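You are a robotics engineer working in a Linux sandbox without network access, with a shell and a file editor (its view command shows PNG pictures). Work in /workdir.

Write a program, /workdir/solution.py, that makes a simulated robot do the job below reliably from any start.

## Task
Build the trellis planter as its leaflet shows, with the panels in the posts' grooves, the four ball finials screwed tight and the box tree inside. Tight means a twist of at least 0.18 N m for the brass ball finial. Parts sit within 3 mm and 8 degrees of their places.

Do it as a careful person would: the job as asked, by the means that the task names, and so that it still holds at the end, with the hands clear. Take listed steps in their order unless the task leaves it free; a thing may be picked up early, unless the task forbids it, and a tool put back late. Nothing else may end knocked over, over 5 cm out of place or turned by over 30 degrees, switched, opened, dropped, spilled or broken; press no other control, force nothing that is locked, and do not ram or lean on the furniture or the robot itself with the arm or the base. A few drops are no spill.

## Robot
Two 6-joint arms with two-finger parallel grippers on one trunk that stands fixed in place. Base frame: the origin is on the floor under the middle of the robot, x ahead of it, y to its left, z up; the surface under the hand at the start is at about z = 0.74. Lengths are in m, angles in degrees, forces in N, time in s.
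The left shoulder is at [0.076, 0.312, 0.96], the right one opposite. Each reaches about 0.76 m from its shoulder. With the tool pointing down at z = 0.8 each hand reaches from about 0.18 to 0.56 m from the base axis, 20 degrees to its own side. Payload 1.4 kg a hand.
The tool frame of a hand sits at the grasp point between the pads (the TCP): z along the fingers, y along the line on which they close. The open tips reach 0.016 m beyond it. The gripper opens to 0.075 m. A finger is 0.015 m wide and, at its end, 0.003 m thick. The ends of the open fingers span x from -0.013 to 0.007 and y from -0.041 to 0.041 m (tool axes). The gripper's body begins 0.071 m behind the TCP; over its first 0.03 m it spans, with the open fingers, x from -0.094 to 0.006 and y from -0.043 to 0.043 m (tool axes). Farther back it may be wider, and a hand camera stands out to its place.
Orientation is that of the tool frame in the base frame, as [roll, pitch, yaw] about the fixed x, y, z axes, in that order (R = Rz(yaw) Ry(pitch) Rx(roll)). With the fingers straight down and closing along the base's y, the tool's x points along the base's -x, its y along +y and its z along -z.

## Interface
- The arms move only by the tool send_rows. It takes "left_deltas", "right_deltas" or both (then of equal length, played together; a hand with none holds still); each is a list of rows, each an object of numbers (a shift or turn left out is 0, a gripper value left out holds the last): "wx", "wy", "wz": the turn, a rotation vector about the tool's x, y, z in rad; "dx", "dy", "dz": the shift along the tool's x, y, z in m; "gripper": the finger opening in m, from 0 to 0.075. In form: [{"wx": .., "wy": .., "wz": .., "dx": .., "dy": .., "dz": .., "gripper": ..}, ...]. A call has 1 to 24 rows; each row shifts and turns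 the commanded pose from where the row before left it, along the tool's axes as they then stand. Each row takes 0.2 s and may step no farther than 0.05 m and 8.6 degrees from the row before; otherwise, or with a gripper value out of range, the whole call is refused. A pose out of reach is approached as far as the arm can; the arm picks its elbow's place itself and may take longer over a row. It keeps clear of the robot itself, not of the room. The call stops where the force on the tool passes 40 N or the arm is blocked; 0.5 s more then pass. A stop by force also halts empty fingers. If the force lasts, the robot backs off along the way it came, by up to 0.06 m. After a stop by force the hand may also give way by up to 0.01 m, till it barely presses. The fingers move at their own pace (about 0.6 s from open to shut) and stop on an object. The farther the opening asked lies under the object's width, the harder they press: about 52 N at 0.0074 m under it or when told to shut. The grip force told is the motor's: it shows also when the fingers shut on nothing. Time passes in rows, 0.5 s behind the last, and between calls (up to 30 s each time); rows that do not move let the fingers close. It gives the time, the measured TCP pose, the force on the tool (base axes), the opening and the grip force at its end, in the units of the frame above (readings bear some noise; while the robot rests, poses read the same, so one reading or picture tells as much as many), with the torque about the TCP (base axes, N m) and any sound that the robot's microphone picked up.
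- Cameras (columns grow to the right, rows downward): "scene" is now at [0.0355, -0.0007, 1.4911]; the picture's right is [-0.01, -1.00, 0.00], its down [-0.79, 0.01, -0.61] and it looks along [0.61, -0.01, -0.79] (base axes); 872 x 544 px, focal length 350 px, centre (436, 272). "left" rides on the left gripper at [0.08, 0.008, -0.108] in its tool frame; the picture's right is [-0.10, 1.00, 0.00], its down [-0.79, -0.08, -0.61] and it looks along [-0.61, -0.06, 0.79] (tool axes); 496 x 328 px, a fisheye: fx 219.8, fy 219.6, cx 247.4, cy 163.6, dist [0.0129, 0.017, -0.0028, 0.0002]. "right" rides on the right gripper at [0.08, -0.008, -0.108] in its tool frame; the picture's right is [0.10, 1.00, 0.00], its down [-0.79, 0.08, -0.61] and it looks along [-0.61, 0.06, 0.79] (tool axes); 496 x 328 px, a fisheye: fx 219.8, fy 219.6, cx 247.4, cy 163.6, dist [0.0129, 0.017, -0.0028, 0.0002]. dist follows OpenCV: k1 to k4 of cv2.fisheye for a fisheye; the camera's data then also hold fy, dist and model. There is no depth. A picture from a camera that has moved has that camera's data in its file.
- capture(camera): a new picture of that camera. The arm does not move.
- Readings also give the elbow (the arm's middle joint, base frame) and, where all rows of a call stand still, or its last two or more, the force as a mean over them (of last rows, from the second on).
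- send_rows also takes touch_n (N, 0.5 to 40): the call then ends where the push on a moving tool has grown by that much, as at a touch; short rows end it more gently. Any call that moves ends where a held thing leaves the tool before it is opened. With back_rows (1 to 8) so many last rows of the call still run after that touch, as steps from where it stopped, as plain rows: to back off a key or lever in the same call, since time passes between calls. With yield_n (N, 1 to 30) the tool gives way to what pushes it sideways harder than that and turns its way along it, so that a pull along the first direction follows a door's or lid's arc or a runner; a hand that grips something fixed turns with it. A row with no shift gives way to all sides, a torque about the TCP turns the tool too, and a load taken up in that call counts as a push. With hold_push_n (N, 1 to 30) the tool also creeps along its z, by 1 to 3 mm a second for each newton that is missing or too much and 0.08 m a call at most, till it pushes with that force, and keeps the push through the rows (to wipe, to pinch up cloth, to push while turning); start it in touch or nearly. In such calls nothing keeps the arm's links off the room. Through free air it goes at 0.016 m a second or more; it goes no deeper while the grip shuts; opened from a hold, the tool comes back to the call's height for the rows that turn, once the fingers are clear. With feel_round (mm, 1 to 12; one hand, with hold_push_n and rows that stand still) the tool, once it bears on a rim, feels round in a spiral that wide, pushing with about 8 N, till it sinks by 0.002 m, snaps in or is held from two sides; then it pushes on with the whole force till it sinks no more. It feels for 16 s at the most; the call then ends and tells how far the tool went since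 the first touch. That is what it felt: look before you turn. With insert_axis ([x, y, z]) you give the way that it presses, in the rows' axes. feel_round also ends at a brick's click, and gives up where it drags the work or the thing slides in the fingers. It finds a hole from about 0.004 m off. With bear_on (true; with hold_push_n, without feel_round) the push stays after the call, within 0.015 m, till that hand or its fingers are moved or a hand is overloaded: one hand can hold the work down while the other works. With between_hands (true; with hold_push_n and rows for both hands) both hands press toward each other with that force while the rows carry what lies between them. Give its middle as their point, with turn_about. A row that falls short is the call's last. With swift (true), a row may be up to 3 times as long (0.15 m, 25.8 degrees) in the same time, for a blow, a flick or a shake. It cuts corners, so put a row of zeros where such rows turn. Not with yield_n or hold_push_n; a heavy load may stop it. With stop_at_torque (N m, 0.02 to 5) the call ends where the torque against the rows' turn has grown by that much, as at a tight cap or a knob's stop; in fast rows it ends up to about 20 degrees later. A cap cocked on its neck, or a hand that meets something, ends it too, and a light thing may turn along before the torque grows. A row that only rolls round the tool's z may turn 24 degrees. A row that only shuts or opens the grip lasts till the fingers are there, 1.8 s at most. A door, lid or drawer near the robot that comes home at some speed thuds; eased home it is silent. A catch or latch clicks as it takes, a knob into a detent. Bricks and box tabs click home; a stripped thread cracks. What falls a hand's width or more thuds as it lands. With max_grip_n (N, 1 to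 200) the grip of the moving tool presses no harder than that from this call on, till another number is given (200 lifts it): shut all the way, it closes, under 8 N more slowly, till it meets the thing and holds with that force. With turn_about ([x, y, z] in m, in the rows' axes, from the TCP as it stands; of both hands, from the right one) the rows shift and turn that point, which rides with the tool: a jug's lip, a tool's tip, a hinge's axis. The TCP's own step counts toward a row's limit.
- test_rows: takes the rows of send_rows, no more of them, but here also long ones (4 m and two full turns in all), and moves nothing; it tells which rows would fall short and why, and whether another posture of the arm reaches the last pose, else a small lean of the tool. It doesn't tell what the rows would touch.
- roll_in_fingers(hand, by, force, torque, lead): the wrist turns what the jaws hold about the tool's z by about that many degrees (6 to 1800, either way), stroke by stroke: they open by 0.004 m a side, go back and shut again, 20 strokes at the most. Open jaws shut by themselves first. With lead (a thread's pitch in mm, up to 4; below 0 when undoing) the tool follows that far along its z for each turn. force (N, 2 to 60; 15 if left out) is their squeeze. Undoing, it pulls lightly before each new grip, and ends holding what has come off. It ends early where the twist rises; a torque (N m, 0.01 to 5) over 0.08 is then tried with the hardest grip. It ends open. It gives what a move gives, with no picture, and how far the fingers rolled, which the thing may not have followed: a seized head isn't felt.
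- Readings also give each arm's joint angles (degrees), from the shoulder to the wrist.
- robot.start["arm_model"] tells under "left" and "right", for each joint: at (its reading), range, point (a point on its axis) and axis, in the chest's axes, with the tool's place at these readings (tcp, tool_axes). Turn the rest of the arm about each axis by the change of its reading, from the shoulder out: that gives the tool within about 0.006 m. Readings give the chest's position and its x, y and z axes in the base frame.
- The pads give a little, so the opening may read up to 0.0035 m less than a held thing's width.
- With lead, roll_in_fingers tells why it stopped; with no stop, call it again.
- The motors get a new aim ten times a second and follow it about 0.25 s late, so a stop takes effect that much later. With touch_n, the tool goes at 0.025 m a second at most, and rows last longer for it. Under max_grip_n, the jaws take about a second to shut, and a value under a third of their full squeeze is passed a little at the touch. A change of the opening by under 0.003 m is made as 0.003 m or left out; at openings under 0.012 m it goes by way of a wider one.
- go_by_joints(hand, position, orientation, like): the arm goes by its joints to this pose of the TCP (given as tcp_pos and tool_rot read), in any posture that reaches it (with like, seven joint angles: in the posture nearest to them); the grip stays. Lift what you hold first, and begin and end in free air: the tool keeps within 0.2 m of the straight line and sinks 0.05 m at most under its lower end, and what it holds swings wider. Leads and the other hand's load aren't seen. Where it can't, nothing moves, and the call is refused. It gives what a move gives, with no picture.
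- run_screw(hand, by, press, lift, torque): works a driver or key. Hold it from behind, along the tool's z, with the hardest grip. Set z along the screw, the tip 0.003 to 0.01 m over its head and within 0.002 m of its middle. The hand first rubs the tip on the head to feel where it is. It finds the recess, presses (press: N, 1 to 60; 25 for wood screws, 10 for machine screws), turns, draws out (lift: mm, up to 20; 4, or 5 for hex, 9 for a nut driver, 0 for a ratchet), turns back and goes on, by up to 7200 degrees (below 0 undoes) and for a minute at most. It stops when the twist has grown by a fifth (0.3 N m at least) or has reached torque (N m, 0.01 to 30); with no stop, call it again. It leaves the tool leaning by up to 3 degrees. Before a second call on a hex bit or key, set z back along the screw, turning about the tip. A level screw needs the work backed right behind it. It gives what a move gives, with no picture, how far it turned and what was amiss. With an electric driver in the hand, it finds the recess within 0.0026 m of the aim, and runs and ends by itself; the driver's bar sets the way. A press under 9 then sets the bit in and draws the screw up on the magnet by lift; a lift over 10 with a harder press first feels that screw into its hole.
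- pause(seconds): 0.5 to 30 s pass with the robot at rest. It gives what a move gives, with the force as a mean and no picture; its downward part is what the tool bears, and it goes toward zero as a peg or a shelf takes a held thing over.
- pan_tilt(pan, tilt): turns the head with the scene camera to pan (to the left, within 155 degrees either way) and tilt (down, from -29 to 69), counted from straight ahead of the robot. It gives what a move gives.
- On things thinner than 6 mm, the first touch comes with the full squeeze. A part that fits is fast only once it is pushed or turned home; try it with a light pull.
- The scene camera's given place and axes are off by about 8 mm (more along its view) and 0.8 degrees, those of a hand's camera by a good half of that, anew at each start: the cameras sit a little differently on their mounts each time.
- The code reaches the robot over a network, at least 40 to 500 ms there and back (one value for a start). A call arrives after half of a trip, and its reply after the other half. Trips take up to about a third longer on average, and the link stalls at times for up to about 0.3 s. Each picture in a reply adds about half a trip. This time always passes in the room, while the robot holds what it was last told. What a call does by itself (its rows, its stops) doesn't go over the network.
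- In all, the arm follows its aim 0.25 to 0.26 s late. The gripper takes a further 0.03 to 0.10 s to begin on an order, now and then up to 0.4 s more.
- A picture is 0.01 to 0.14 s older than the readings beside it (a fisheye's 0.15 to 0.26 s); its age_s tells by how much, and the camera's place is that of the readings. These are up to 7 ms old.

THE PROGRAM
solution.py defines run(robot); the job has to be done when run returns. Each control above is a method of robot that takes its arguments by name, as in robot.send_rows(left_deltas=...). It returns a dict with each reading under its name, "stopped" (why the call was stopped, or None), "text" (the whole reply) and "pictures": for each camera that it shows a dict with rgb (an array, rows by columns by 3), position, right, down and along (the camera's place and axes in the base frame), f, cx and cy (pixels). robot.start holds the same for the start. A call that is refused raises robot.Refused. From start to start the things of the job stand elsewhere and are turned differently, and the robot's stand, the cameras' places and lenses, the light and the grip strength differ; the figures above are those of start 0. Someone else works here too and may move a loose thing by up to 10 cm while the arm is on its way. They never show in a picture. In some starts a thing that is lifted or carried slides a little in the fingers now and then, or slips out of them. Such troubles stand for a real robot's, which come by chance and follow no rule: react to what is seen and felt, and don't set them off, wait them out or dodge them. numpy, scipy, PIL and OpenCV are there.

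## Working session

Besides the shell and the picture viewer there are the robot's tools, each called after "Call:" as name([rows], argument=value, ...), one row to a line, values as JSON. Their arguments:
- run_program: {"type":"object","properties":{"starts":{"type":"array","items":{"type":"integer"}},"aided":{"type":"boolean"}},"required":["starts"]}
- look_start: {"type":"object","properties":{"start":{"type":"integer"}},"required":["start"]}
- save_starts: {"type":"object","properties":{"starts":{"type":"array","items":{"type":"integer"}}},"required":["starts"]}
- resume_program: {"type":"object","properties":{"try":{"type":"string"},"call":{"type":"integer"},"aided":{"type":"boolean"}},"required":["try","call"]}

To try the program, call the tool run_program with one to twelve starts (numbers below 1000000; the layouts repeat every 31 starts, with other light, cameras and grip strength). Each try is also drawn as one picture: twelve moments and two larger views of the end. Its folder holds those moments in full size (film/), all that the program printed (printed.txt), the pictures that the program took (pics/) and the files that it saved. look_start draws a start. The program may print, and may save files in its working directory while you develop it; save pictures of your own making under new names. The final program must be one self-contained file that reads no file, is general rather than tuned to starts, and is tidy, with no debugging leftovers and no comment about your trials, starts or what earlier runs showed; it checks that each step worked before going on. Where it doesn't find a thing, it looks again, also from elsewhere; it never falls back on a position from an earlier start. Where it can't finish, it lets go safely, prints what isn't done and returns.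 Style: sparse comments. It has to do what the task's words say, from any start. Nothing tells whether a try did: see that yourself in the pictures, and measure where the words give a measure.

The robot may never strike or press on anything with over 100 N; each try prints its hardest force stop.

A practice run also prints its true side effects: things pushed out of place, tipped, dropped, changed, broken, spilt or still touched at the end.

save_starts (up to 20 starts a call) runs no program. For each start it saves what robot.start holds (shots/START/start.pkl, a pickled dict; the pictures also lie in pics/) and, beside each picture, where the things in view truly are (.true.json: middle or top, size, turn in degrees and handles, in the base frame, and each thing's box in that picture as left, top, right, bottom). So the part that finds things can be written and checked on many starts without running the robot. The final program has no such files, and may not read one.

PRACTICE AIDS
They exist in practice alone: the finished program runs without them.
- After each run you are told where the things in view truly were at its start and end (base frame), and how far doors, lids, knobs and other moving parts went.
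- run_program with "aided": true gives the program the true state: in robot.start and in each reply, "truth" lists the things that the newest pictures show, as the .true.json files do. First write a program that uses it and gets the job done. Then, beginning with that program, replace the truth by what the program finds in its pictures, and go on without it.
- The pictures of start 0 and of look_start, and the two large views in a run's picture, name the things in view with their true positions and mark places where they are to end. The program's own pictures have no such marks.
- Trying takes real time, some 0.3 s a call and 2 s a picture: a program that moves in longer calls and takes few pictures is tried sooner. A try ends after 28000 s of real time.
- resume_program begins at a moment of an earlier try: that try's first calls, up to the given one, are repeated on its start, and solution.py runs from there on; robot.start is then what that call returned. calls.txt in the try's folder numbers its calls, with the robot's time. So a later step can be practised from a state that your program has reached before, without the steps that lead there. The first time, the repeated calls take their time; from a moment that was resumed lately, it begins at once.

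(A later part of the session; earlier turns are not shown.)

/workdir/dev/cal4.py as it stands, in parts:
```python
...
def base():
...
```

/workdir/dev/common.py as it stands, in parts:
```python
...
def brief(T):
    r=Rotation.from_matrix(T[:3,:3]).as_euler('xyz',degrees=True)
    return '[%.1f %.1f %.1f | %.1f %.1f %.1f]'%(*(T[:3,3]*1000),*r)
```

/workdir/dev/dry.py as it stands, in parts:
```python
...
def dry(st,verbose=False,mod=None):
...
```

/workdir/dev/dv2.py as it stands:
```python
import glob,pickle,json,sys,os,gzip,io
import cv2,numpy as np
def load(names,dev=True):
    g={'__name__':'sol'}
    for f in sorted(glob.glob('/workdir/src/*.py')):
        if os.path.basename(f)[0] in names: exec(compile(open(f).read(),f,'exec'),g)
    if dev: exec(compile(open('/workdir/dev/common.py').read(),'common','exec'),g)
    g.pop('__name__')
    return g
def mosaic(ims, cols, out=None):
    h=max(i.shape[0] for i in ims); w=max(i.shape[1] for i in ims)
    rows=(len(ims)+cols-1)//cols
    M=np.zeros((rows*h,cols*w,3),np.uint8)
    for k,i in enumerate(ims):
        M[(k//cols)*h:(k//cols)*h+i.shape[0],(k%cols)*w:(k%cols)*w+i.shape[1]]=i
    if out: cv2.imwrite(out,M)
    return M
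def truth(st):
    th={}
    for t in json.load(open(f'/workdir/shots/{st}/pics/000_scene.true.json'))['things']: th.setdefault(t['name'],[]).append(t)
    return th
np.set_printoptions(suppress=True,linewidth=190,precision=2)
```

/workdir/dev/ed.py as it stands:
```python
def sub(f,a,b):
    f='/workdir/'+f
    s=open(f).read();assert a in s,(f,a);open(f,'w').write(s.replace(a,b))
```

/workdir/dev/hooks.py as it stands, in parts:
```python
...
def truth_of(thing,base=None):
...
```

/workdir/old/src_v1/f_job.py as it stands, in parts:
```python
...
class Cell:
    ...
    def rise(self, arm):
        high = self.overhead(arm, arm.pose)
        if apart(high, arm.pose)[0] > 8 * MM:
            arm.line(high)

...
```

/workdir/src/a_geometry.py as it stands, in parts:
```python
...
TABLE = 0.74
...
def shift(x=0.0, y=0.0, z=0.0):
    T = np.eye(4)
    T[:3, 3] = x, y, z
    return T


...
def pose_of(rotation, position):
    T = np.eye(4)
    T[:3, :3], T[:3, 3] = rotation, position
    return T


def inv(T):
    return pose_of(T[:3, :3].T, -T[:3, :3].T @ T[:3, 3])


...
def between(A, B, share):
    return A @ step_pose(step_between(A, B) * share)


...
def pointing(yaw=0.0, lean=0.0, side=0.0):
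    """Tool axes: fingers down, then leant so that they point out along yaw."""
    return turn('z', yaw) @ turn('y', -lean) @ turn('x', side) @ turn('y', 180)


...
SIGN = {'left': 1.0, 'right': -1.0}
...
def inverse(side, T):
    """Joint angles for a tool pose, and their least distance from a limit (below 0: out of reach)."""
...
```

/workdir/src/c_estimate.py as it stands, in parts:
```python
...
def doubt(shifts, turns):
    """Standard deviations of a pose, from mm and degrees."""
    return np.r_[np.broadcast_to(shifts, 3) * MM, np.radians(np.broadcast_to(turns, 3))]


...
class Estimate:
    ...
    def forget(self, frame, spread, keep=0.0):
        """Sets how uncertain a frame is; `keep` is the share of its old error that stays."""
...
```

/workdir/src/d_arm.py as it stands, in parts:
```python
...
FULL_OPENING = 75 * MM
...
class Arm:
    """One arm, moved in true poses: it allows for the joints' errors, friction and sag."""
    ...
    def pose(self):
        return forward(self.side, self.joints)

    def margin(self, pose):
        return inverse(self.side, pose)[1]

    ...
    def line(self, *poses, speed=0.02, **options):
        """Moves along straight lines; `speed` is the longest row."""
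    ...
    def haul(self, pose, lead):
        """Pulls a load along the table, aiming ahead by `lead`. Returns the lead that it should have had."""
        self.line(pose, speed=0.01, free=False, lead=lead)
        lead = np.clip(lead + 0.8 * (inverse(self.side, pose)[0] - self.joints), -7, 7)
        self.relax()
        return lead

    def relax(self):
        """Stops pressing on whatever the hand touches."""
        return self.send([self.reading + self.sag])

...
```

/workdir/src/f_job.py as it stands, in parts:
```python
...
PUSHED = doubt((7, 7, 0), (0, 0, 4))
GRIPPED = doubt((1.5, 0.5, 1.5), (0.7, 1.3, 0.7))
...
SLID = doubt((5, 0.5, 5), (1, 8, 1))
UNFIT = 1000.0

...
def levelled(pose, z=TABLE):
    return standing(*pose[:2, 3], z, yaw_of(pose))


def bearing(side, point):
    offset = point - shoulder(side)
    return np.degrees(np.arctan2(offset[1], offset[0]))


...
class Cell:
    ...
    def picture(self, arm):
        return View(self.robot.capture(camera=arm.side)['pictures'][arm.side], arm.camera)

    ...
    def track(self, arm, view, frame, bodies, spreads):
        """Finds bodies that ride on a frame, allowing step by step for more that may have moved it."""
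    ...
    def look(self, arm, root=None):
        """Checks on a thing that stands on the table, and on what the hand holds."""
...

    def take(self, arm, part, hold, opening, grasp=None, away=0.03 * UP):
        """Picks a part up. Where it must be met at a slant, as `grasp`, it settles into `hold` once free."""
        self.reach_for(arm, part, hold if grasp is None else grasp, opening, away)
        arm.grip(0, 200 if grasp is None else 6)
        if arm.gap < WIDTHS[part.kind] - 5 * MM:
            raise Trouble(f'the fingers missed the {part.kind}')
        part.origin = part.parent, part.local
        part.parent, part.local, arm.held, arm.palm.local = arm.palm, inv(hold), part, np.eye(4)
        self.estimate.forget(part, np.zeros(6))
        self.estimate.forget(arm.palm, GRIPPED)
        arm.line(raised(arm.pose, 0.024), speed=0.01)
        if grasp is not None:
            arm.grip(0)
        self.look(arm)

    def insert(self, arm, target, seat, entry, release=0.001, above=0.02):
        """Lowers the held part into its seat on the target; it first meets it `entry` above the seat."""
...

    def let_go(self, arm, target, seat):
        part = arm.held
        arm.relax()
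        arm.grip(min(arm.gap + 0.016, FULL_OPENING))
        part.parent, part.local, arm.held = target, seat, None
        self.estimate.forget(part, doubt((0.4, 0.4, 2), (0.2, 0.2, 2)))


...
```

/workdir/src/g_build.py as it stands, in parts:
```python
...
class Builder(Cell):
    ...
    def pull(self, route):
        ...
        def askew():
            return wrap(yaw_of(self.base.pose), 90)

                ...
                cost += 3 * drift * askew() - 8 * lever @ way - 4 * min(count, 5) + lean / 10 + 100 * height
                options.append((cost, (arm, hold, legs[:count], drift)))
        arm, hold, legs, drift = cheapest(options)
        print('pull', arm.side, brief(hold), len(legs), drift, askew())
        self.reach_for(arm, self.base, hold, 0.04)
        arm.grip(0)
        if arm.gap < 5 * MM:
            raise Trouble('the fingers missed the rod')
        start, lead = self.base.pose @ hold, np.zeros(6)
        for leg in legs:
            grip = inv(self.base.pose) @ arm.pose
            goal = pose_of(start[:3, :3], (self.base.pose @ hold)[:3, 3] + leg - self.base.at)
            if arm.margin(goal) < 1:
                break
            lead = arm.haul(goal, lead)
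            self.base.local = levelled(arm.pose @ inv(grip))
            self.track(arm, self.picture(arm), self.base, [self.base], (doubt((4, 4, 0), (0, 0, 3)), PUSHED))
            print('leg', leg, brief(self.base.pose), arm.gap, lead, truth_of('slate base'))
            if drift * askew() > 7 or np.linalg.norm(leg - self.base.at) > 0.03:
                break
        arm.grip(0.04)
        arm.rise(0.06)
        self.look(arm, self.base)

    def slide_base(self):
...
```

```bash
cd /workdir && for s in 0 9 19 26; do echo "=== $s"; cut -c1-260 runs/019_start$s/printed.txt | grep -E '^(pull|leg|TROUBLE|   !!)|look.*base' | head -40; done; cd dev; python show.py 019_start19 31 32 33 -s 1.6 -c 2
```

```text
=== 0
   look 7 call 14 base 0.93 moved [4.2 0.6 0.4] [ 0.3  0.2 -2.1] (0.3s)
pull left [-56.0 -56.0 75.0 | 180.0 20.0 180.0] 5 -1.0 1.04225352898451
   look 11 call 18 base 0.88 moved [ 0.5 -4.7  2.6] [ 0.6  0.4 -1.9] (0.5s)
   look 12 call 20 base 0.85 moved [-0.9 -1.7  0.7] [-0.3 -0.2  0.1] (0.2s)
   look 13 call 22 base 0.83 moved [ 0.1 -0.1  0.6] [-0.  -0.1 -0.1] (0.2s)
   look 14 call 27 base 0.82 moved [-2.8 -3.5 -0.4] [-0.2  0.  -4.4] (0.4s)
leg [0.48 0.04 0.74] [514.1 26.9 740.0 | -0.0 -0.0 -5.7] 0.0084 [ 0.201 -1.243  0.659  4.397 -1.933  1.756] [([0.511, 0.03, 0.807], -95.0, 0)]
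   look 15 call 30 base 0.86 moved [ 0.7  0.4 -0.3] [-0.   0.  -0.3] (0.2s)
pull left [-56.0 56.0 75.0 | 180.0 20.0 180.0] 6 1.0 -5.968117040349064
   look 16 call 33 base 0.88 moved [-0.2  3.3 -2.4] [ 0.4  0.3 -0.1] (0.2s)
   look 17 call 35 base 0.90 moved [-0.9 -1.3  0.3] [ 0.1 -0.1  0. ] (0.2s)
   look 18 call 37 base 0.87 moved [-0.2  0.8 -0.1] [ 0.2 -0.  -0. ] (0.2s)
   look 19 call 42 base 0.83 moved [-7.5  0.5 -1.1] [ 0.2  0.1 -0.5] (0.3s)
leg [0.48 0.04 0.74] [507.5 31.3 740.0 | -0.0 0.0 -6.3] 0.0079 [ 0.053 -0.972  0.529  4.743 -1.253  0.469] [([0.503, 0.033, 0.807], -95.0, 0)]
   look 20 call 45 base 0.86 moved [ 4.7  0.4 -0.4] [ 0.1 -0.   0.7] (0.3s)
leg [0.46 0.04 0.74] [475.7 40.5 740.0 | -0.0 -0.0 -4.1] 0.0078 [ 0.325 -1.256  0.653  6.809 -2.258 -0.393] [([0.472, 0.046, 0.807], -93.0, 0)]
   look 21 call 48 base 0.85 moved [ 3.4  0.8 -0.2] [0.1 0.  1. ] (0.3s)
leg [0.44 0.04 0.74] [447.4 46.4 740.0 | 0.0 -0.0 -1.7] 0.0079 [ 0.873 -0.994  0.287  7.    -2.946 -2.042] [([0.444, 0.052, 0.807], -90.0, 0)]
   look 22 call 51 base 0.83 moved [5.3 5.5 0.3] [ 0.  -0.   5.4] (0.3s)
leg [0.42 0.04 0.74] [429.5 47.9 740.0 | 0.0 -0.0 2.4] 0.0086 [ 1.443 -0.824  0.129  7.    -3.308 -2.38 ] [([0.426, 0.054, 0.807], -86.0, 0)]
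   look 23 call 54 base 0.72 moved [6.3 7.5 0.7] [ 0.  -0.1  7.2] (0.3s)
leg [0.4  0.04 0.74] [408.2 48.5 740.0 | 0.0 -0.0 9.0] 0.0093 [ 1.519 -0.613  0.113  7.    -3.886 -2.898] [([0.406, 0.054, 0.807], -80.0, 0)]
   look 24 call 57 base 0.84 moved [ 0.7  1.  -0.7] [0.1 0.1 0.1] (0.2s)
pull right [-56.0 -56.0 75.0 | -180.0 20.0 -90.0] 2 -1.0 9.102195991014874
   look 25 call 62 base 0.80 moved [-5.3  0.2 -2.8] [-0.9  1.5  0.7] (0.4s)
   look 26 call 64 base 0.71 moved [-0.3  2.   0.9] [ 0.2 -0.2  0.2] (0.2s)
   look 27 call 66 base 0.74 moved [ 0.3 -0.2  0.2] [ 0.1 -0.1 -0. ] (0.2s)
   look 28 call 71 base 0.39 moved [0. 0. 0.] [0. 0. 0.] (0.4s)
   look 29 call 71 base 0.37 moved [0. 0. 0.] [0. 0. 0.] (0.3s)
TROUBLE base the base is not where it was call 71
   look 30 call 78 base 0.91 moved [-1.7 -2.8  0.3] [-0.   0.  -0.3] (0.3s)
pull right [-56.0 -56.0 75.0 | -180.0 20.0 -90.0] 2 -1.0 1.784923836560111
   look 34 call 80 base 0.77 moved [-3.8 -6.6 -0.5] [-0.3  0.4 -0.2] (0.2s)
   look 35 call 82 base 0.77 moved [-1.1  1.3  0.8] [ 0.2 -0.2  0.2] (0.2s)
   look 36 call 84 base 0.77 moved [ 1.3 -1.   0.2] [ 0.  -0.1 -0.1] (0.2s)
   look 37 call 89 base 0.38 moved [0. 0. 0.] [0. 0. 0.] (0.3s)
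   look 38 call 89 base 0.41 moved [0. 0. 0.] [0. 0. 0.] (0.2s)
TROUBLE base the base is not where it was call 89
   look 39 call 95 base 0.93 moved [-2.6  3.1  0.2] [-0.   0.   1.4] (0.3s)
pull left [-56.0 56.0 75.0 | 180.0 20.0 90.0] 3 1.0 -3.825530011313262
=== 9
   look 7 call 16 base 0.94 moved [0.1 0.8 0.2] [-1.   0.2  2.5] (0.3s)
pull left [-56.0 56.0 75.0 | 180.0 20.0 180.0] 6 1.0 -12.806830919149434
   look 11 call 18 base 0.90 moved [11.5 10.8  7.8] [-0.9 -2.1  2.9] (0.5s)
   look 12 call 20 base 0.90 moved [-0.1  0.9  1.4] [-0.1 -0.5  0.1] (0.2s)
   look 13 call 22 base 0.88 moved [0.3 0.3 0.3] [-0.  -0.1  0. ] (0.2s)
   look 14 call 27 base 0.82 moved [-7.4  1.8 -0.2] [-0.1 -0.   1.2] (0.3s)
leg [0.5  0.03 0.74] [541.0 34.8 740.0 | -0.0 -0.0 -6.7] 0.0078 [ 0.72  -0.886  0.448  5.044 -1.736 -1.84 ] [([0.552, 0.042, 0.807], -96.0, 0)]
   look 15 call 30 base 0.88 moved [ 1.2  2.2 -0.6] [0.1 0.1 0.2] (0.2s)
pull left [-56.0 56.0 75.0 | 180.0 20.0 180.0] 6 1.0 -6.5448158932539755
   look 16 call 33 base 0.91 moved [1.2 1.5 0.3] [ 0.  -0.   0.2] (0.2s)
   look 17 call 35 base 0.90 moved [0.3 0.2 0.7] [-0.1 -0.1  0.2] (0.2s)
   look 18 call 37 base 0.89 moved [-0.4 -0.1 -0.1] [-0.   0.  -0.1] (0.2s)
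   look 19 call 42 base 0.85 moved [-7.   0.7 -0.4] [-0.   0.   0.1] (0.3s)
leg [0.51 0.04 0.74] [539.9 38.3 740.0 | -0.0 -0.0 -4.8] 0.0078 [ 0.358 -0.557 -0.051  5.122 -1.302 -0.207] [([0.549, 0.045, 0.807], -95.0, 0)]
   look 20 call 45 base 0.86 moved [ 5.5  1.4 -0.1] [-0.   0.   1.7] (0.4s)
leg [0.47 0.04 0.74] [490.0 46.5 740.0 | 0.0 0.0 -0.4] 0.0078 [ 0.895 -0.664 -0.097  7.    -2.699 -2.091] [([0.5, 0.055, 0.807], -90.0, 0)]
   look 21 call 48 base 0.83 moved [11.8 11.3  0.4] [ 0.  -0.  10.5] (0.3s)
leg [0.44 0.04 0.74] [457.0 52.0 740.0 | 0.0 -0.0 8.5] 0.0093 [ 1.533 -0.795  0.259  7.    -3.132 -3.123] [([0.465, 0.059, 0.807], -81.0, 0)]
   look 22 call 51 base 0.87 moved [ 0.4 -0.2  0.1] [ 0.   0.  -0.1] (0.2s)
pull right [-56.0 -56.0 75.0 | -180.0 20.0 -90.0] 5 -1.0 8.48634604725239
   look 23 call 56 base 0.76 moved [9.3 9.6 1.1] [ 0.5 -0.1  0.8] (0.4s)
   look 24 call 58 base 0.73 moved [-0.4  0.  -0.2] [0.  0.1 0.1] (0.2s)
   look 25 call 60 base 0.71 moved [1.3 0.8 1.2] [ 0.1 -0.2  0.1] (0.2s)
   look 26 call 65 base 0.27 moved [0. 0. 0.] [0. 0. 0.] (0.3s)
   look 27 call 65 base 0.34 moved [0. 0. 0.] [0. 0. 0.] (0.3s)
TROUBLE base the base is not where it was call 65
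   look 28 call 72 base 0.94 moved [ 4.3 -2.9  0.3] [0.  0.  0.3] (0.2s)
pull right [-56.0 -56.0 75.0 | -180.0 20.0 -90.0] 4 -1.0 4.07533605716182
   look 32 call 75 base 0.79 moved [-1.2 -2.3 -0.5] [-0.2  0.2  0.5] (0.2s)
   look 33 call 77 base 0.74 moved [0.2 0.  0.8] [ 0.  -0.1  0.1] (0.2s)
   look 34 call 79 base 0.72 moved [-0.2  0.2  0.5] [ 0.1  0.  -0.2] (0.2s)
   look 35 call 84 base 0.41 moved [0. 0. 0.] [0. 0. 0.] (0.3s)
   look 36 call 84 base 0.45 moved [0. 0. 0.] [0. 0. 0.] (0.2s)
TROUBLE base the base is not where it was call 84
   look 37 call 90 base 0.94 moved [-0.4 -0.7  0.1] [-0.   0.   1.2] (0.3s)
pull left [-56.0 56.0 75.0 | 180.0 20.0 90.0] 4 1.0 -0.7298216234572763
   look 41 call 92 base 0.85 moved [-0.8 -1.3  0.7] [-0.   0.2  0.5] (0.2s)
   look 42 call 94 base 0.84 moved [ 0.4 -0.4  0.6] [-0.  -0.2 -0.1] (0.2s)
   look 43 call 96 base 0.84 moved [-0.2  0.1  0.1] [-0. -0.  0.] (0.2s)
   look 44 call 101 base 0.51 moved [0. 0. 0.] [0. 0. 0.] (0.3s)
=== 19
   look 7 call 16 base 0.94 moved [ 4.3 -3.6  0.7] [-0.4  0.1  1.7] (0.3s)
pull left [-56.0 56.0 75.0 | 180.0 20.0 90.0] 7 1.0 -1.3390849948193662
   look 11 call 18 base 0.84 moved [12.   0.4  3.3] [ 0.5 -0.8 -0. ] (0.5s)
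   look 12 call 20 base 0.83 moved [-0.1 -0.5  0.7] [-0.3 -0.3  0.1] (0.2s)
   look 13 call 22 base 0.80 moved [-0.4 -0.4  0. ] [ 0.  -0.  -0.1] (0.2s)
   look 14 call 27 base 0.42 moved [0. 0. 0.] [0. 0. 0.] (0.3s)
   look 15 call 27 base 0.42 moved [0. 0. 0.] [0. 0. 0.] (0.3s)
TROUBLE base the base is not where it was call 27
   look 16 call 33 base 0.93 moved [2.5 0.6 0.3] [-0.   0.  -0.8] (0.2s)
pull right [-56.0 -56.0 75.0 | -180.0 20.0 -90.0] 6 -1.0 1.569634617107731
   look 20 call 36 base 0.85 moved [ 2.7  4.2 -0.3] [-0.   0.5 -0.4] (0.5s)
   look 21 call 38 base 0.78 moved [0.5 1.  1. ] [ 0.2 -0.2  0.2] (0.3s)
   look 22 call 40 base 0.76 moved [-0.4  0.6 -0.1] [ 0. -0.  0.] (0.2s)
   look 23 call 45 base 0.39 moved [0. 0. 0.] [0. 0. 0.] (0.3s)
   look 24 call 45 base 0.42 moved [0. 0. 0.] [0. 0. 0.] (0.3s)
TROUBLE base the base is not where it was call 45
   look 25 call 51 base 0.93 moved [-0.6 -1.5  0.1] [-0.   0.   0.8] (0.3s)
pull left [-56.0 56.0 75.0 | 180.0 20.0 90.0] 7 1.0 -4.064460720018182
   look 29 call 54 base 0.85 moved [-0.4  0.8 -0.6] [0.2 0.1 0.1] (0.3s)
   look 30 call 56 base 0.84 moved [-0.6 -1.7  1. ] [-0.2 -0.2 -0.2] (0.2s)
   look 31 call 58 base 0.79 moved [-0.1  0.2  0.1] [ 0.  -0.   0.1] (0.2s)
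   look 32 call 63 base 0.40 moved [0. 0. 0.] [0. 0. 0.] (0.3s)
   look 33 call 63 base 0.44 moved [0. 0. 0.] [0. 0. 0.] (0.3s)
TROUBLE base the base is not where it was call 63
=== 26
   look 7 call 16 base 0.93 moved [ 5.4 -1.9  0.3] [ 0.1  0.3 -0.3] (0.3s)
pull left [-56.0 -56.0 75.0 | 180.0 20.0 180.0] 5 -1.0 2.948417403809188
   look 11 call 19 base 0.83 moved [  5.6 -15.7   5.9] [-2.  -2.3  0.3] (0.5s)
   look 12 call 21 base 0.82 moved [-1.1 -1.6  1.2] [-0.2 -0.5  0. ] (0.2s)
   look 13 call 23 base 0.80 moved [0.2 0.6 0.5] [-0.  -0.1  0. ] (0.2s)
   look 14 call 28 base 0.81 moved [-4.7 -0.2 -1.5] [-0.1  0.1 -0.4] (0.3s)
leg [0.49 0.08 0.74] [511.5 81.2 740.0 | -0.0 -0.0 2.4] 0.0078 [ 0.461 -0.458  0.004  3.142 -1.52   0.662] [([0.521, 0.079, 0.807], -88.0, 0)]
   look 15 call 31 base 0.79 moved [ 5.5 -7.2  0.5] [-0.2 -0.1 -6.4] (0.3s)
leg [0.46 0.08 0.74] [491.1 75.7 740.0 | -0.0 -0.0 -5.0] 0.0086 [ 1.069 -0.864 -0.022  6.612 -3.278  2.568] [([0.501, 0.073, 0.807], -95.0, 0)]
   look 16 call 34 base 0.82 moved [ 0.5  1.4 -0.5] [0.  0.1 0.3] (0.2s)
pull left [-56.0 56.0 75.0 | 180.0 20.0 90.0] 6 1.0 -4.810134368181608
   look 17 call 37 base 0.80 moved [ 1.7  2.  -1. ] [ 0.5  0.1 -0.2] (0.2s)
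   look 18 call 39 base 0.80 moved [-0.6  0.6  0.1] [-0.1 -0.2  0.2] (0.2s)
   look 19 call 41 base 0.76 moved [-0.6 -0.7  0.1] [-0.1 -0.1 -0.1] (0.2s)
   look 20 call 46 base 0.44 moved [0. 0. 0.] [0. 0. 0.] (0.3s)
   look 21 call 46 base 0.45 moved [0. 0. 0.] [0. 0. 0.] (0.3s)
TROUBLE base the base is not where it was call 46
   look 22 call 53 base 0.92 moved [5.1 4.  0.3] [-0.   0.1 -1.6] (0.2s)
pull left [-56.0 56.0 75.0 | 180.0 20.0 90.0] 6 1.0 -2.8872363343323215
   look 26 call 56 base 0.83 moved [-2.5  0.2 -1. ] [ 0.2  0.2 -0.2] (0.2s)
   look 27 call 58 base 0.81 moved [-0.  -0.3  0.8] [-0.1 -0.2  0. ] (0.2s)
   look 28 call 60 base 0.78 moved [ 0.1 -0.1 -0.1] [-0.  0.  0.] (0.2s)
   look 29 call 65 base 0.47 moved [0. 0. 0.] [0. 0. 0.] (0.3s)
   look 30 call 65 base 0.47 moved [0. 0. 0.] [0. 0. 0.] (0.3s)
TROUBLE base the base is not where it was call 65
   look 31 call 72 base 0.92 moved [ 2.7 -2.1  0.2] [-0.   0.  -1.6] (0.3s)
pull left [-56.0 56.0 75.0 | 180.0 20.0 90.0] 6 1.0 -0.4497262715139385
   look 35 call 74 base 0.82 moved [-1.   0.4 -0.5] [ 0.1  0.1 -0.3] (0.2s)
   look 36 call 76 base 0.80 moved [-0.1 -0.5  0.5] [-0.1 -0.1  0.1] (0.2s)
   look 37 call 78 base 0.76 moved [-0.  -0.2 -0.1] [-0.   0.  -0.2] (0.2s)
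   look 38 call 83 base 0.44 moved [0. 0. 0.] [0. 0. 0.] (0.3s)
   look 39 call 83 base 0.44 moved [0. 0. 0.] [0. 0. 0.] (0.3s)
TROUBLE base the base is not where it was call 83
```

View /workdir/v/a.png

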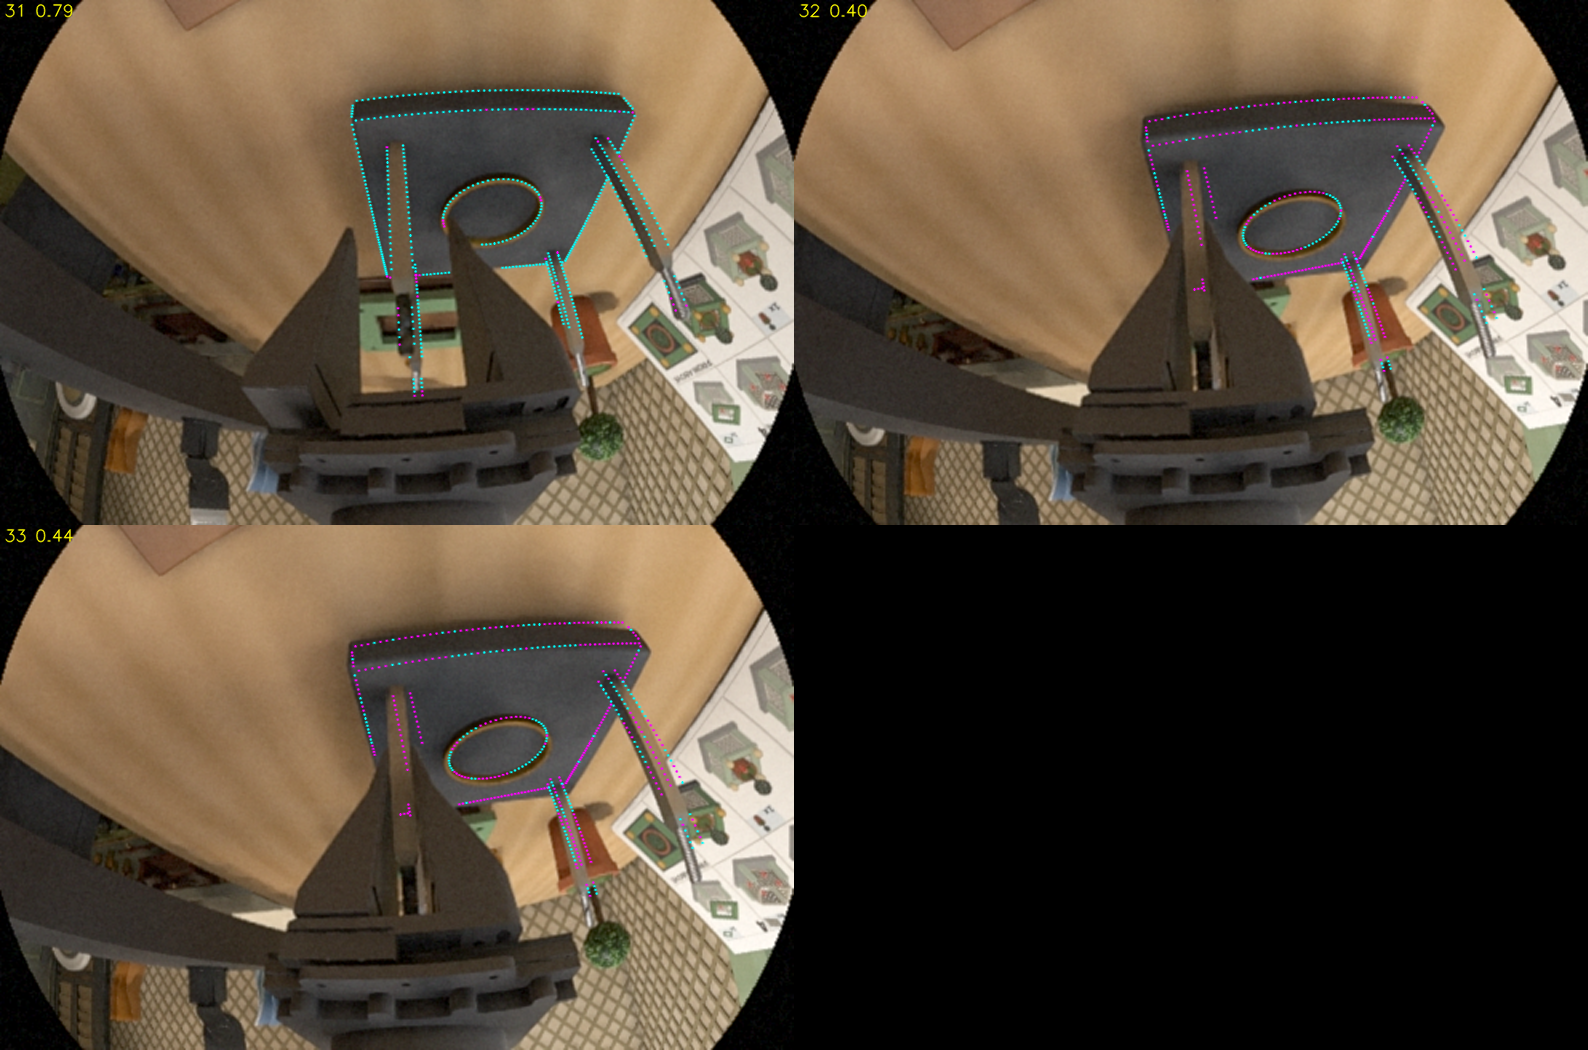

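```bash
cd /workdir && cat dev/ed.py dev/dry.py && cat src/e_survey.py && sed -n 150,257p src/b_shapes.py
```

```text
def sub(f,a,b):
    f='/workdir/'+f
    s=open(f).read();assert a in s,(f,a);open(f,'w').write(s.replace(a,b))
"""Kinematic dry run of the plans on all layouts."""
from dv2 import *
import time,traceback,contextlib
G=load('abcdefg');globals().update(G)
G['Trouble']=Trouble
class Fake:
    Refused=Exception
    def __init__(s,st):
        s.start=pickle.load(open(f'/workdir/shots/{st}/start.pkl','rb'));s.T={k:read_pose(s.start,k) for k in SIGN};s.gap={k:.075 for k in SIGN};s.n=0;s.worst=(1,'');s.job=None;s.body=99
    def reply(s):
        r=dict(stopped=None,text='');s.n+=1
        for k in SIGN:
            r[k+'_tcp_pos']=s.T[k][:3,3];r[k+'_tool_rot']=Rotation.from_matrix(s.T[k][:3,:3]).as_euler('xyz',degrees=True);r[k+'_finger_gap']=s.gap[k]
        return r
    def go_by_joints(s,hand,position,orientation):
        s.T[hand]=pose_of(Rotation.from_euler('xyz',orientation,degrees=True).as_matrix(),position);return s.reply()
    def roll_in_fingers(s,**k):
        r=s.reply();r['fingers rolled']=k['by'];r['text']='rose to the torque';return r
    def send_rows(s,**k):
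        for side in SIGN:
            for row in k.get(side+'_deltas',[]):
                s.T[side]=s.T[side]@step_pose(np.array([row.get(x,0) for x in ROW_KEYS]))
                if 'gripper' in row: s.gap[side]=row['gripper'] or s.width
        return s.reply()
def dry(st,verbose=False,mod=None):
    R=Fake(st);job=Builder(R);th=truth(st);log=[]
    if os.path.exists(f'/workdir/dev/layouts.pkl'): th=pickle.load(open('/workdir/dev/layouts.pkl','rb'))[st]
    P=lambda t,z=TABLE,dy=0:standing(*t['centre'][:2],z,t['yaw']+dy)
    job.base.local=P(th['slate base'][0]);p=th['trellis panel'];job.rack.local=P(dict(centre=np.mean([t['centre'] for t in p],0),yaw=p[0]['yaw']),dy=90)@shift(y=-.13)
    job.rest.local=P(th['square top rim'][0]);job.rim.local=raised(job.rest.local,.017);job.tree.local=P(th['potted box tree'][0])
    for f,t in zip(job.finials,th['brass ball finial']): f.local=P(t)
    job.scene=type('S',(),dict(near_edge=lambda s:.19))()
    job.picture=lambda arm:None;job.track=lambda *a:None;job.survey=lambda:None;job.calibrate=lambda a:None
    job.confirm=lambda arm,part,seat,lift=.045:arm.rise(lift)
    rf=job.reach_for
    def reach(arm,thing,*a,**k): R.width=WIDTHS.get(thing.kind,.008);job.target=thing;rf(arm,thing,*a,**k)
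    job.reach_for=reach
    job.target=None;worst={}
    fo=Arm.follow
    def follow(self,path,**k):
        for q in list(path)[::2]:
            T=forward(self.side,q);m=self.margin(T)
            r=job.room(self,T,self.gap,[job.target,job.rest]+([job.base] if name=='base' else []))*1000
            if self.held:
                pts=apply(T@inv(self.pose),self.held.skin)
                if k.get('free',True) and np.linalg.norm(path[-1]-path[0])>25:
                    r=min([r]+[1000*t.shape.distance(apply(inv(t.pose),pts)) for t in job.things if t is not self.held and t.kind not in('rack','rest')])
            w=worst.setdefault(name,[99,99]);w[0]=min(w[0],m);w[1]=min(w[1],r)
        return fo(self,path,**k)
    Arm.follow=follow
    G['truth_of']=lambda *a:''
    G['print']=(print if verbose else lambda *a:log.append((name,)+a))
    if mod: mod(job)
    out=''
    for name,step in job.steps():
        if verbose: print('==',name)
        try: step()
        except Trouble as e:
            out+=' FAIL %s: %s'%(name,e)
            if verbose: traceback.print_exc()
            break
    Arm.follow=fo
    costs=' '.join('%.0f'%l[-1] for l in log if l[1]=='plan' and l[-1] is not None)
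    print(st,'calls',R.n,'base',np.round(job.base.at[:2],3),'pulls',sum(l[1]=='pull' for l in log),'|',costs,'|',' '.join('%s m%.0f r%.0f'%(k,*w) for k,w in worst.items() if w[0]<2 or w[1]<4),out,flush=True)
if __name__=='__main__':
    sts=[int(x) for x in sys.argv[1:]] or range(31)
    for st in sts:
        try: dry(st,len(sts)==1)
        except KeyError as e: print(st,'missing',e)


# ---------------------------------------------------------------- finding things by colour

# Mean and spread of each colour against the table's wood: logs of red/green, blue/green and green.
TINTS = {'wood': ((0.0, 0.0, 0.0), (0.09, 0.12, 0.8)),
         'slate': ((-0.26, 0.38, -0.4), (0.09, 0.12, 0.4)),
         'green': ((-0.46, -0.08, -0.3), (0.16, 0.25, 1.0)),
         'white': ((-0.13, 0.22, 0.35), (0.1, 0.13, 0.4)),
         'board': ((0.14, -0.06, -0.2), (0.06, 0.12, 0.6)),
         'brass': ((0.18, -1.0, -0.3), (0.22, 0.35, 0.9)),
         'clay': ((0.42, -0.15, -0.7), (0.16, 0.22, 0.8))}


def table_grid(xs, ys, step):
    xs, ys = np.arange(*xs, step), np.arange(*ys, step)
    return np.stack(np.meshgrid(xs, ys, [TABLE], indexing='ij'), -1).reshape(-1, 3)


class Overview(View):
    """A picture from the head, sorted into colours."""

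    def __init__(self, picture, camera):
        super().__init__(picture, camera)
        image = cv2.GaussianBlur(self.rgb, (0, 0), 0.8) + 4
        wood = np.median(self.look_up(image, self.pixels(table_grid((0.22, 0.7), (-0.3, 0.3), 0.01))), axis=0)
        red, green, blue = np.moveaxis(np.log(image / wood), 2, 0)
        colour = np.stack([red - green, blue - green, green], -1)
        self.tints = {name: np.exp(-0.5 * (((colour - mean) / spread) ** 2).sum(2)) * self.usable
                      for name, (mean, spread) in TINTS.items()}

    def near_edge(self):
        """The x at which the table begins in front of the robot."""
        grid = table_grid((0.1, 0.4), (-0.1, 0.1), 0.002)
        wood = self.look_up(self.tints['wood'], self.pixels(grid))
        xs = np.unique(grid[:, 0])
        return xs[np.cumsum(wood.reshape(len(xs), -1).mean(1) - 0.3).argmin()]

    def places(self, bodies, attitudes, grid, count):
        """The best (score, pose) pairs for the first body, with the others fixed to it."""
        paints = [(tint, apply(inv(bodies[0].pose) @ body.pose, spots), weight)
                  for body in bodies for tint, spots, weight in body.shape.paints]
        scores = np.zeros((len(attitudes), len(grid)))
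        for score, attitude in zip(scores, attitudes):
            for tint, spots, weight in paints:
                pixels = self.pixels(grid[:, None] + apply(attitude, spots))
                score += weight * self.look_up(self.tints[tint], pixels).mean(1)
        best, found = scores.max(0) / sum(max(weight, 0) for _, _, weight in paints), []
        for _ in range(count):
            i = best.argmax()
            found.append((best[i], shift(*grid[i]) @ attitudes[scores[:, i].argmax()]))
            best[np.linalg.norm(grid - grid[i], axis=1) < 0.03] = -np.inf
        return found
    shape.paint('white', [(-35, 0), (0, 0), (35, 0)], (50, 78), 0.3)
    return shape


def rack_shape():
    shape = Shape(5.0)
    shape.outline(square(112.5, 125, (0, 75)), 8, UP, 0.3)
    shape.prism(square(112, 124.5, (0, 75)), 0, 7.5)
    shape.prism(square(103, 57, (0, 130)), 7, 26)
    shape.paint('board', border(1) * [102, 115] + [0, 75], 8, 0.6)
    shape.paint('board', border(1) * [125, 138] + [0, 75], 0, -0.6)
    return shape


def rim_shape():
    shape = Shape(3.0)
    shape.outline(square(71), 10, UP)
    shape.outline(square(71), 0, -UP, 0.5)
    shape.uprights(square(71), 1, 9, 0.5)
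    shape.outline(square(44)[::-1], 10, UP)
    for corner in square(56):
        shape.circle([*corner, 10], 3.5, UP, -1)
    for quarter in range(4):
        shape.prism(square(70.6, 13.1, (0, 57.5)) @ turn('z', 90 * quarter)[:2, :2], 0.4, 9.6)
    shape.paint('green', np.vstack([border(64), border(51)]), 10)
    shape.paint('green', np.vstack([border(84), square(28)]), 10, -1.0)
    return shape


def rest_shape():
    shape = Shape()
    shape.prism(square(75), 0, 16)
    return shape


def finial_shape():
    shape = Shape(1.6)
    shape.ball([0, 0, BALL_HEIGHT / MM], 12.8, 10)
    shape.circle([0, 0, 0], 9, -UP, 1, 0.7)
    shape.circle([0, 0, 2.5], 9, UP, 1, 0.7)
    shape.prism(ring(8.6), 0.3, 2.2)
    shape.prism(ring(6), 2, 9)
    shape.solid([[*c, BALL_HEIGHT / MM + z] for z, r in ((-11.5, 5), (-5, 11.4), (5, 11.4), (11.5, 5)) for c in ring(r)])
    shape.paint('brass', ring(8, 8), 19.5)
    shape.paint('brass', ring(23, 10), 19.5, -2.0)
    return shape


def tree_shape():
    shape = Shape(3.0)
    shape.cone([0, 0], 3, 28.3, 72, 34.9)
    shape.cone([0, 0], 77, 39, 89, 39)
    shape.circle([0, 0, 0], 28, -UP, 1, 0.5)
    shape.circle([0, 0, 76], 39, -UP, 1, 0.5)
    shape.circle([0, 0, 90], 39, UP)
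    shape.circle([0, 0, 90], 31, UP, -1, 0.5)
    shape.cone([0, 0], 97, 4, 137, 3.7)
    shape.ball([0, 0, CROWN_HEIGHT / MM], 27.5, 143, 0.5)
    shape.prism(ring(27.5, 16), 0.5, 76, ring(34.6, 16))
    shape.prism(ring(38.5, 16), 76.5, 89.5)
    shape.prism(ring(3.2, 6), 89, 142)
    shape.solid([[*c, CROWN_HEIGHT / MM + z] for z, r in ((-25, 10), (-11, 24.5), (11, 24.5), (25, 10)) for c in ring(r)])
    shape.paint('clay', np.vstack([ring(20, 8)]), (5, 30))
    shape.paint('clay', ring(50, 10), 10, -0.5)
    shape.paint('green', ring(17, 6), (90, 167), 0.6)
    return shape


def finger_shapes(mirror):
    """One finger, from its pad's plane outward: the edges that the hand's camera sees, and its bulk."""
    outer = np.array([[5.82, 3.24, 14], [6.26, 4.36, 6], [5.73, 6.41, -4], [7.16, 8.08, -16],
                      [6.34, 15.08, -30], [6.45, 19.87, -42]])
    inner = np.array([[-6.53, 0.21, 14], [-14.38, 0.1, 5], [-26.04, 0.71, -8], [-45.76, 2.1, -30]])
    tip = np.array([[5.82, 0.6, 15.85], [5.82, 2.85, 15.85]])
    flip, toward_camera = np.array([1, mirror, 1]), unit([0.6, 0, -0.8])
    edges, bulk = Shape(1.8), Shape()
    for line in (outer, inner, tip):
        for a, b in zip(line * flip, line[1:] * flip):
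            edges.edge(a, b, toward_camera, toward_camera, 2.0 if line is tip else 1.0)
    for z0, z1 in ((17, -16), (-16, -72)):
        corners = []
        for z in (z0, z1):
            back = np.interp(z, [-72, -30, -8, 17], [-85, -47, -27.5, -6])
            thick = np.interp(z, [-72, -16, 17], [36, 10, 4.5])
            corners += [[x, y, z] for x in (8, back) for y in (-1, thick if x > 0 else 0.8 * thick)]
        bulk.solid(np.array(corners) * flip)
    return edges, bulk


def hand_shape():
    shape = Shape()
    shape.prism(square(52, 68, (-43, 0)), -110, -67)
    shape.prism(ring(36, 8) + [-44, 0], -200, -110)
    return shape


def camera_shape():
    shape = Shape()
    shape.prism(square(18), -34, 2)
    return shape


SLAB_TOP, POST_TOP, RIM_TOP, STUD_TOP = 26 * MM, 112 * MM, 122 * MM, 133 * MM
POST_LENGTH, PANEL_HEIGHT, ROD_OFFSET = 86 * MM, 85 * MM, 56 * MM
BALL_HEIGHT, CROWN_HEIGHT = 19.5 * MM, 167 * MM
REST_TOP, RACK_ROW = 17 * MM, np.array([-87, -29, 29, 87]) * MM
SHAPES = {'base': base_shape(), 'post': post_shape(), 'panel': panel_shape(), 'rack': rack_shape(),
          'rim': rim_shape(), 'rest': rest_shape(), 'finial': finial_shape(), 'tree': tree_shape()}
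```

```bash
cd /workdir && python - <<'E'
import sys;sys.path.insert(0,'dev')
from ed import sub
sub('src/g_build.py','''        start, lead = self.base.pose @ hold, np.zeros(6)
        for leg in legs:
            grip = inv(self.base.pose) @ arm.pose
            goal = pose_of(start[:3, :3], (self.base.pose @ hold)[:3, 3] + leg - self.base.at)
            if arm.margin(goal) < 1:
                break
            lead = arm.haul(goal, lead)
            self.base.local = levelled(arm.pose @ inv(grip))
            self.track(arm, self.picture(arm), self.base, [self.base], (doubt((4, 4, 0), (0, 0, 3)), PUSHED))
            print('leg', leg, brief(self.base.pose), arm.gap, lead, truth_of('slate base'))
            if drift * askew() > 7 or np.linalg.norm(leg - self.base.at) > 0.03:
                break
        arm.grip(0.04)
        arm.rise(0.06)
        self.look(arm, self.base)
''','''        start, lead = self.base.pose @ hold, np.zeros(6)
        self.attach(arm, self.base, inv(hold))
        try:
            for leg in legs + legs[-1:]:
                flat = levelled(self.base.pose)
                goal = pose_of(start[:3, :3], (flat @ hold)[:3, 3] + leg - flat[:3, 3])
                if arm.margin(goal) < 1 or drift * askew() > 7 or not 0.006 < np.linalg.norm(leg - flat[:3, 3]) < 0.07:
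                    break
                lead = arm.haul(goal, lead)
                self.track(arm, self.picture(arm), arm.palm, [self.base], (TWISTED, 2 * TWISTED))
                print('leg', leg, brief(self.base.pose), arm.gap, lead, truth_of('slate base'))
        finally:
            self.let_go(arm, None, levelled(self.base.pose), doubt((5, 5, 0.3), (0.1, 0.1, 3)), 0.04)
            arm.rise(0.06)
        self.look(arm, self.base)
''')
sub('src/f_job.py','''        part.origin = part.parent, part.local
        part.parent, part.local, arm.held, arm.palm.local = arm.palm, inv(hold), part, np.eye(4)
        self.estimate.forget(part, np.zeros(6))
        self.estimate.forget(arm.palm, GRIPPED)
        arm.line(''','''        self.attach(arm, part, inv(hold))
        arm.line(''')
sub('src/f_job.py','''    def take(self, arm, part''','''    def attach(self, arm, part, local):
        part.origin = part.parent, part.local
        part.parent, part.local, arm.held, arm.palm.local = arm.palm, local, part, np.eye(4)
        self.estimate.forget(part, np.zeros(6))
        self.estimate.forget(arm.palm, GRIPPED)

    def take(self, arm, part''')
sub('src/f_job.py','''    def let_go(self, arm, target, seat):
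        part = arm.held
        arm.relax()
        arm.grip(min(arm.gap + 0.016, FULL_OPENING))
        part.parent, part.local, arm.held = target, seat, None
        self.estimate.forget(part, doubt((0.4, 0.4, 2), (0.2, 0.2, 2)))
''','''    def let_go(self, arm, target, seat, spread=SEATED, opening=0.0):
        part = arm.held
        arm.relax()
        arm.grip(np.clip(arm.gap + 0.016, opening, FULL_OPENING))
        part.parent, part.local, arm.held = target, seat, None
        self.estimate.forget(part, spread)
''')
sub('src/f_job.py','''UNFIT = 1000.0''','''TWISTED = doubt((2, 1, 2), (1.5, 2.5, 4))
SEATED = doubt((0.4, 0.4, 2), (0.2, 0.2, 2))
UNFIT = 1000.0''')
E
cd dev && python dry.py 11 2>&1 | tail -30
```

```text
== rim
plan 1.0332615325624526
hover [-0.0 -0.0 29.0 | -0.0 0.0 -0.0] 
stroke [-0.0 0.0 13.1 | -0.0 0.0 -0.0]
down [-0.0 -0.0 1.0 | -0.0 0.0 -0.0]
== finial 1
plan 0.0
hover [-0.0 -0.0 13.5 | -0.0 -0.0 0.0] 
stroke [-0.0 0.0 -2.6 | -0.0 -0.0 0.0]
down [-0.0 0.0 -2.6 | -0.0 -0.0 0.0]
== finial 2
plan 0.30363901605402754
hover [-0.0 -0.1 13.6 | -0.0 0.0 0.0] 
stroke [-0.0 0.0 -2.5 | 0.0 -0.0 0.0]
down [-0.0 0.0 -2.5 | 0.0 -0.0 0.0]
== finial 3
plan 5.898764753204404
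hover [-0.0 0.0 13.5 | -0.0 0.0 0.0] 
stroke [-0.0 -0.0 -2.5 | -0.0 0.0 0.0]
down [-0.0 -0.0 -2.5 | -0.0 0.0 0.0]
== finial 4
plan 5.527103148498952
hover [-0.0 0.0 13.5 | -0.0 0.0 -0.0] 
stroke [-0.0 -0.0 -2.5 | -0.0 0.0 -0.0]
down [-0.0 -0.0 -2.5 | -0.0 0.0 -0.0]
== screw 1
rolled 1260 True 0.124 
rolled 1260 True 0.122 
== screw 2
11 calls 272 base [0.32 0.02] pulls 0 |  |   FAIL screw 2: a pose is out of reach
```

```bash
cd /workdir/dev && python dry.py 11 2>&1 >/dev/null | tail -20; python - <<'E'
from dv2 import *
globals().update(load('abcdefg'))
for p in [(0.264,0.081),(0.264,-0.031),(0.376,0.081),(0.376,-0.031),(0.385,0.1),(0.385,-0.05),(0.25,0.06),(0.25,-0.02)]:
  for side in SIGN:
    s=''
    for h in (0,0.015,0.03,0.06):
        b=bearing(side,np.array([*p,0]))
        s+=' h%d:'%(h*1000)+','.join('%.0f'%inverse(side,shift(*p,TABLE+0.1275+0.0195+0.005+h)@pointing(b+d))[1] for d in (-60,-30,0,30,60))
    print(p,side,s)
E
```

```text
Traceback (most recent call last):
  File "/workdir/dev/dry.py", line 57, in dry
    try: step()
         ~~~~^^
  File "/workdir/src/g_build.py", line 253, in tighten
    arm.line(raised(finial.pose @ hold, 0.015), opening=0.045)
    ~~~~~~~~^^^^^^^^^^^^^^^^^^^^^^^^^^^^^^^^^^^^^^^^^^^^^^^^^^
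  File "/workdir/src/d_arm.py", line 126, in line
    raise Trouble('a pose is out of reach')
sol.Trouble: a pose is out of reach
(0.264, 0.081) left  h0:31,30,30,30,31 h15:28,27,27,27,28 h30:24,24,23,24,24 h60:18,17,17,17,18
(0.264, 0.081) right  h0:16,12,11,12,16 h15:12,9,7,9,12 h30:9,5,3,5,9 h60:1,-4,-8,-4,1
(0.264, -0.031) left  h0:23,21,20,21,23 h15:20,18,17,18,20 h30:16,14,13,14,16 h60:10,7,6,7,10
(0.264, -0.031) right  h0:28,27,26,27,28 h15:25,24,23,24,25 h30:22,21,20,21,22 h60:15,14,14,14,15
(0.376, 0.081) left  h0:23,21,21,21,23 h15:20,18,17,18,20 h30:17,15,14,15,17 h60:10,8,7,8,10
(0.376, 0.081) right  h0:-9,-20,-24,-20,-9 h15:-13,-24,-28,-24,-13 h30:-17,-29,-33,-29,-17 h60:-27,-38,-43,-38,-27
(0.376, -0.031) left  h0:9,3,0,3,9 h15:5,-2,-9,-2,5 h30:1,-11,-11,-11,1 h60:-15,-14,-15,-14,-15
(0.376, -0.031) right  h0:19,16,15,16,19 h15:16,13,12,13,16 h30:12,9,8,9,12 h60:5,2,0,2,5
(0.385, 0.1) left  h0:24,22,21,22,24 h15:21,19,18,19,21 h30:17,15,15,15,17 h60:11,9,8,9,11
(0.385, 0.1) right  h0:-24,-36,-41,-36,-24 h15:-28,-40,-45,-40,-28 h30:-33,-45,-49,-45,-33 h60:-42,-54,-59,-54,-42
(0.385, -0.05) left  h0:0,-7,-11,-7,0 h15:-10,-11,-15,-11,-10 h30:-11,-15,-20,-15,-11 h60:-14,-25,-29,-25,-14
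(0.385, -0.05) right  h0:20,17,16,17,20 h15:17,14,13,14,17 h30:13,10,9,10,13 h60:6,3,2,3,6
(0.25, 0.06) left  h0:31,30,29,30,31 h15:27,26,26,26,27 h30:24,23,23,23,24 h60:17,17,16,17,17
(0.25, 0.06) right  h0:20,18,17,18,20 h15:17,14,13,14,17 h30:14,11,10,11,14 h60:7,4,2,4,7
(0.25, -0.02) left  h0:25,23,22,23,25 h15:22,20,19,20,22 h30:19,17,16,17,19 h60:12,10,9,10,12
(0.25, -0.02) right  h0:28,27,26,27,28 h15:25,24,23,24,25 h30:22,21,20,21,22 h60:15,14,13,14,15
```

```bash
cd /workdir/dev && cat > /tmp/d.py <<'E'
import sys;sys.path.insert(0,'/workdir/dev')
from dry import *
ln=Arm.line
def line(self,*p,**k):
    try: return ln(self,*p,**k)
    except Trouble:
        print(self.side,self.pose[:3,3],self.margin(self.pose),p[0][:3,3],self.margin(p[0]),[round(self.margin(between(self.pose,p[0],s))) for s in np.linspace(0,1,11)],self.joints,inverse(self.side,p[0])[0]);raise
Arm.line=line
dry(11)
E
python /tmp/d.py
```

```text
right [ 0.36 -0.03  0.94] 5.7686343241232265 [ 0.4  -0.    0.91] -0.7038392513989749 [6, 6, 5, 5, 5, 4, 3, 3, 2, 1, -1] [41.67 42.56 55.22 82.23 90.    0.  ] [41.67 59.78 31.51 88.7  90.    0.  ]
11 calls 272 base [0.32 0.02] pulls 1 | 3 4 5 4 2 2 2 7 1 0 0 6 6 |   FAIL screw 2: a pose is out of reach
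```

```bash
cd /workdir/dev && python - <<'E'
import pickle,numpy as np
L=pickle.load(open('layouts.pkl','rb'))
for k in range(31):
    th=L[k];b=th['slate base'][0]
    print(k,b['centre'][:2],round((b['yaw']+45)%90-45),'tree',th['potted box tree'][0]['centre'][:2],'rim',th['square top rim'][0]['centre'][:2],'panels',np.round(np.mean([t['centre'] for t in th['trellis panel']],0)[:2],3),th['trellis panel'][0]['yaw'],'fin',np.round(np.mean([t['centre'] for t in th['brass ball finial']],0)[:2],3))
E
```

```text
Traceback (most recent call last):
  File "<stdin>", line 2, in <module>
FileNotFoundError: [Errno 2] No such file or directory: 'layouts.pkl'
```

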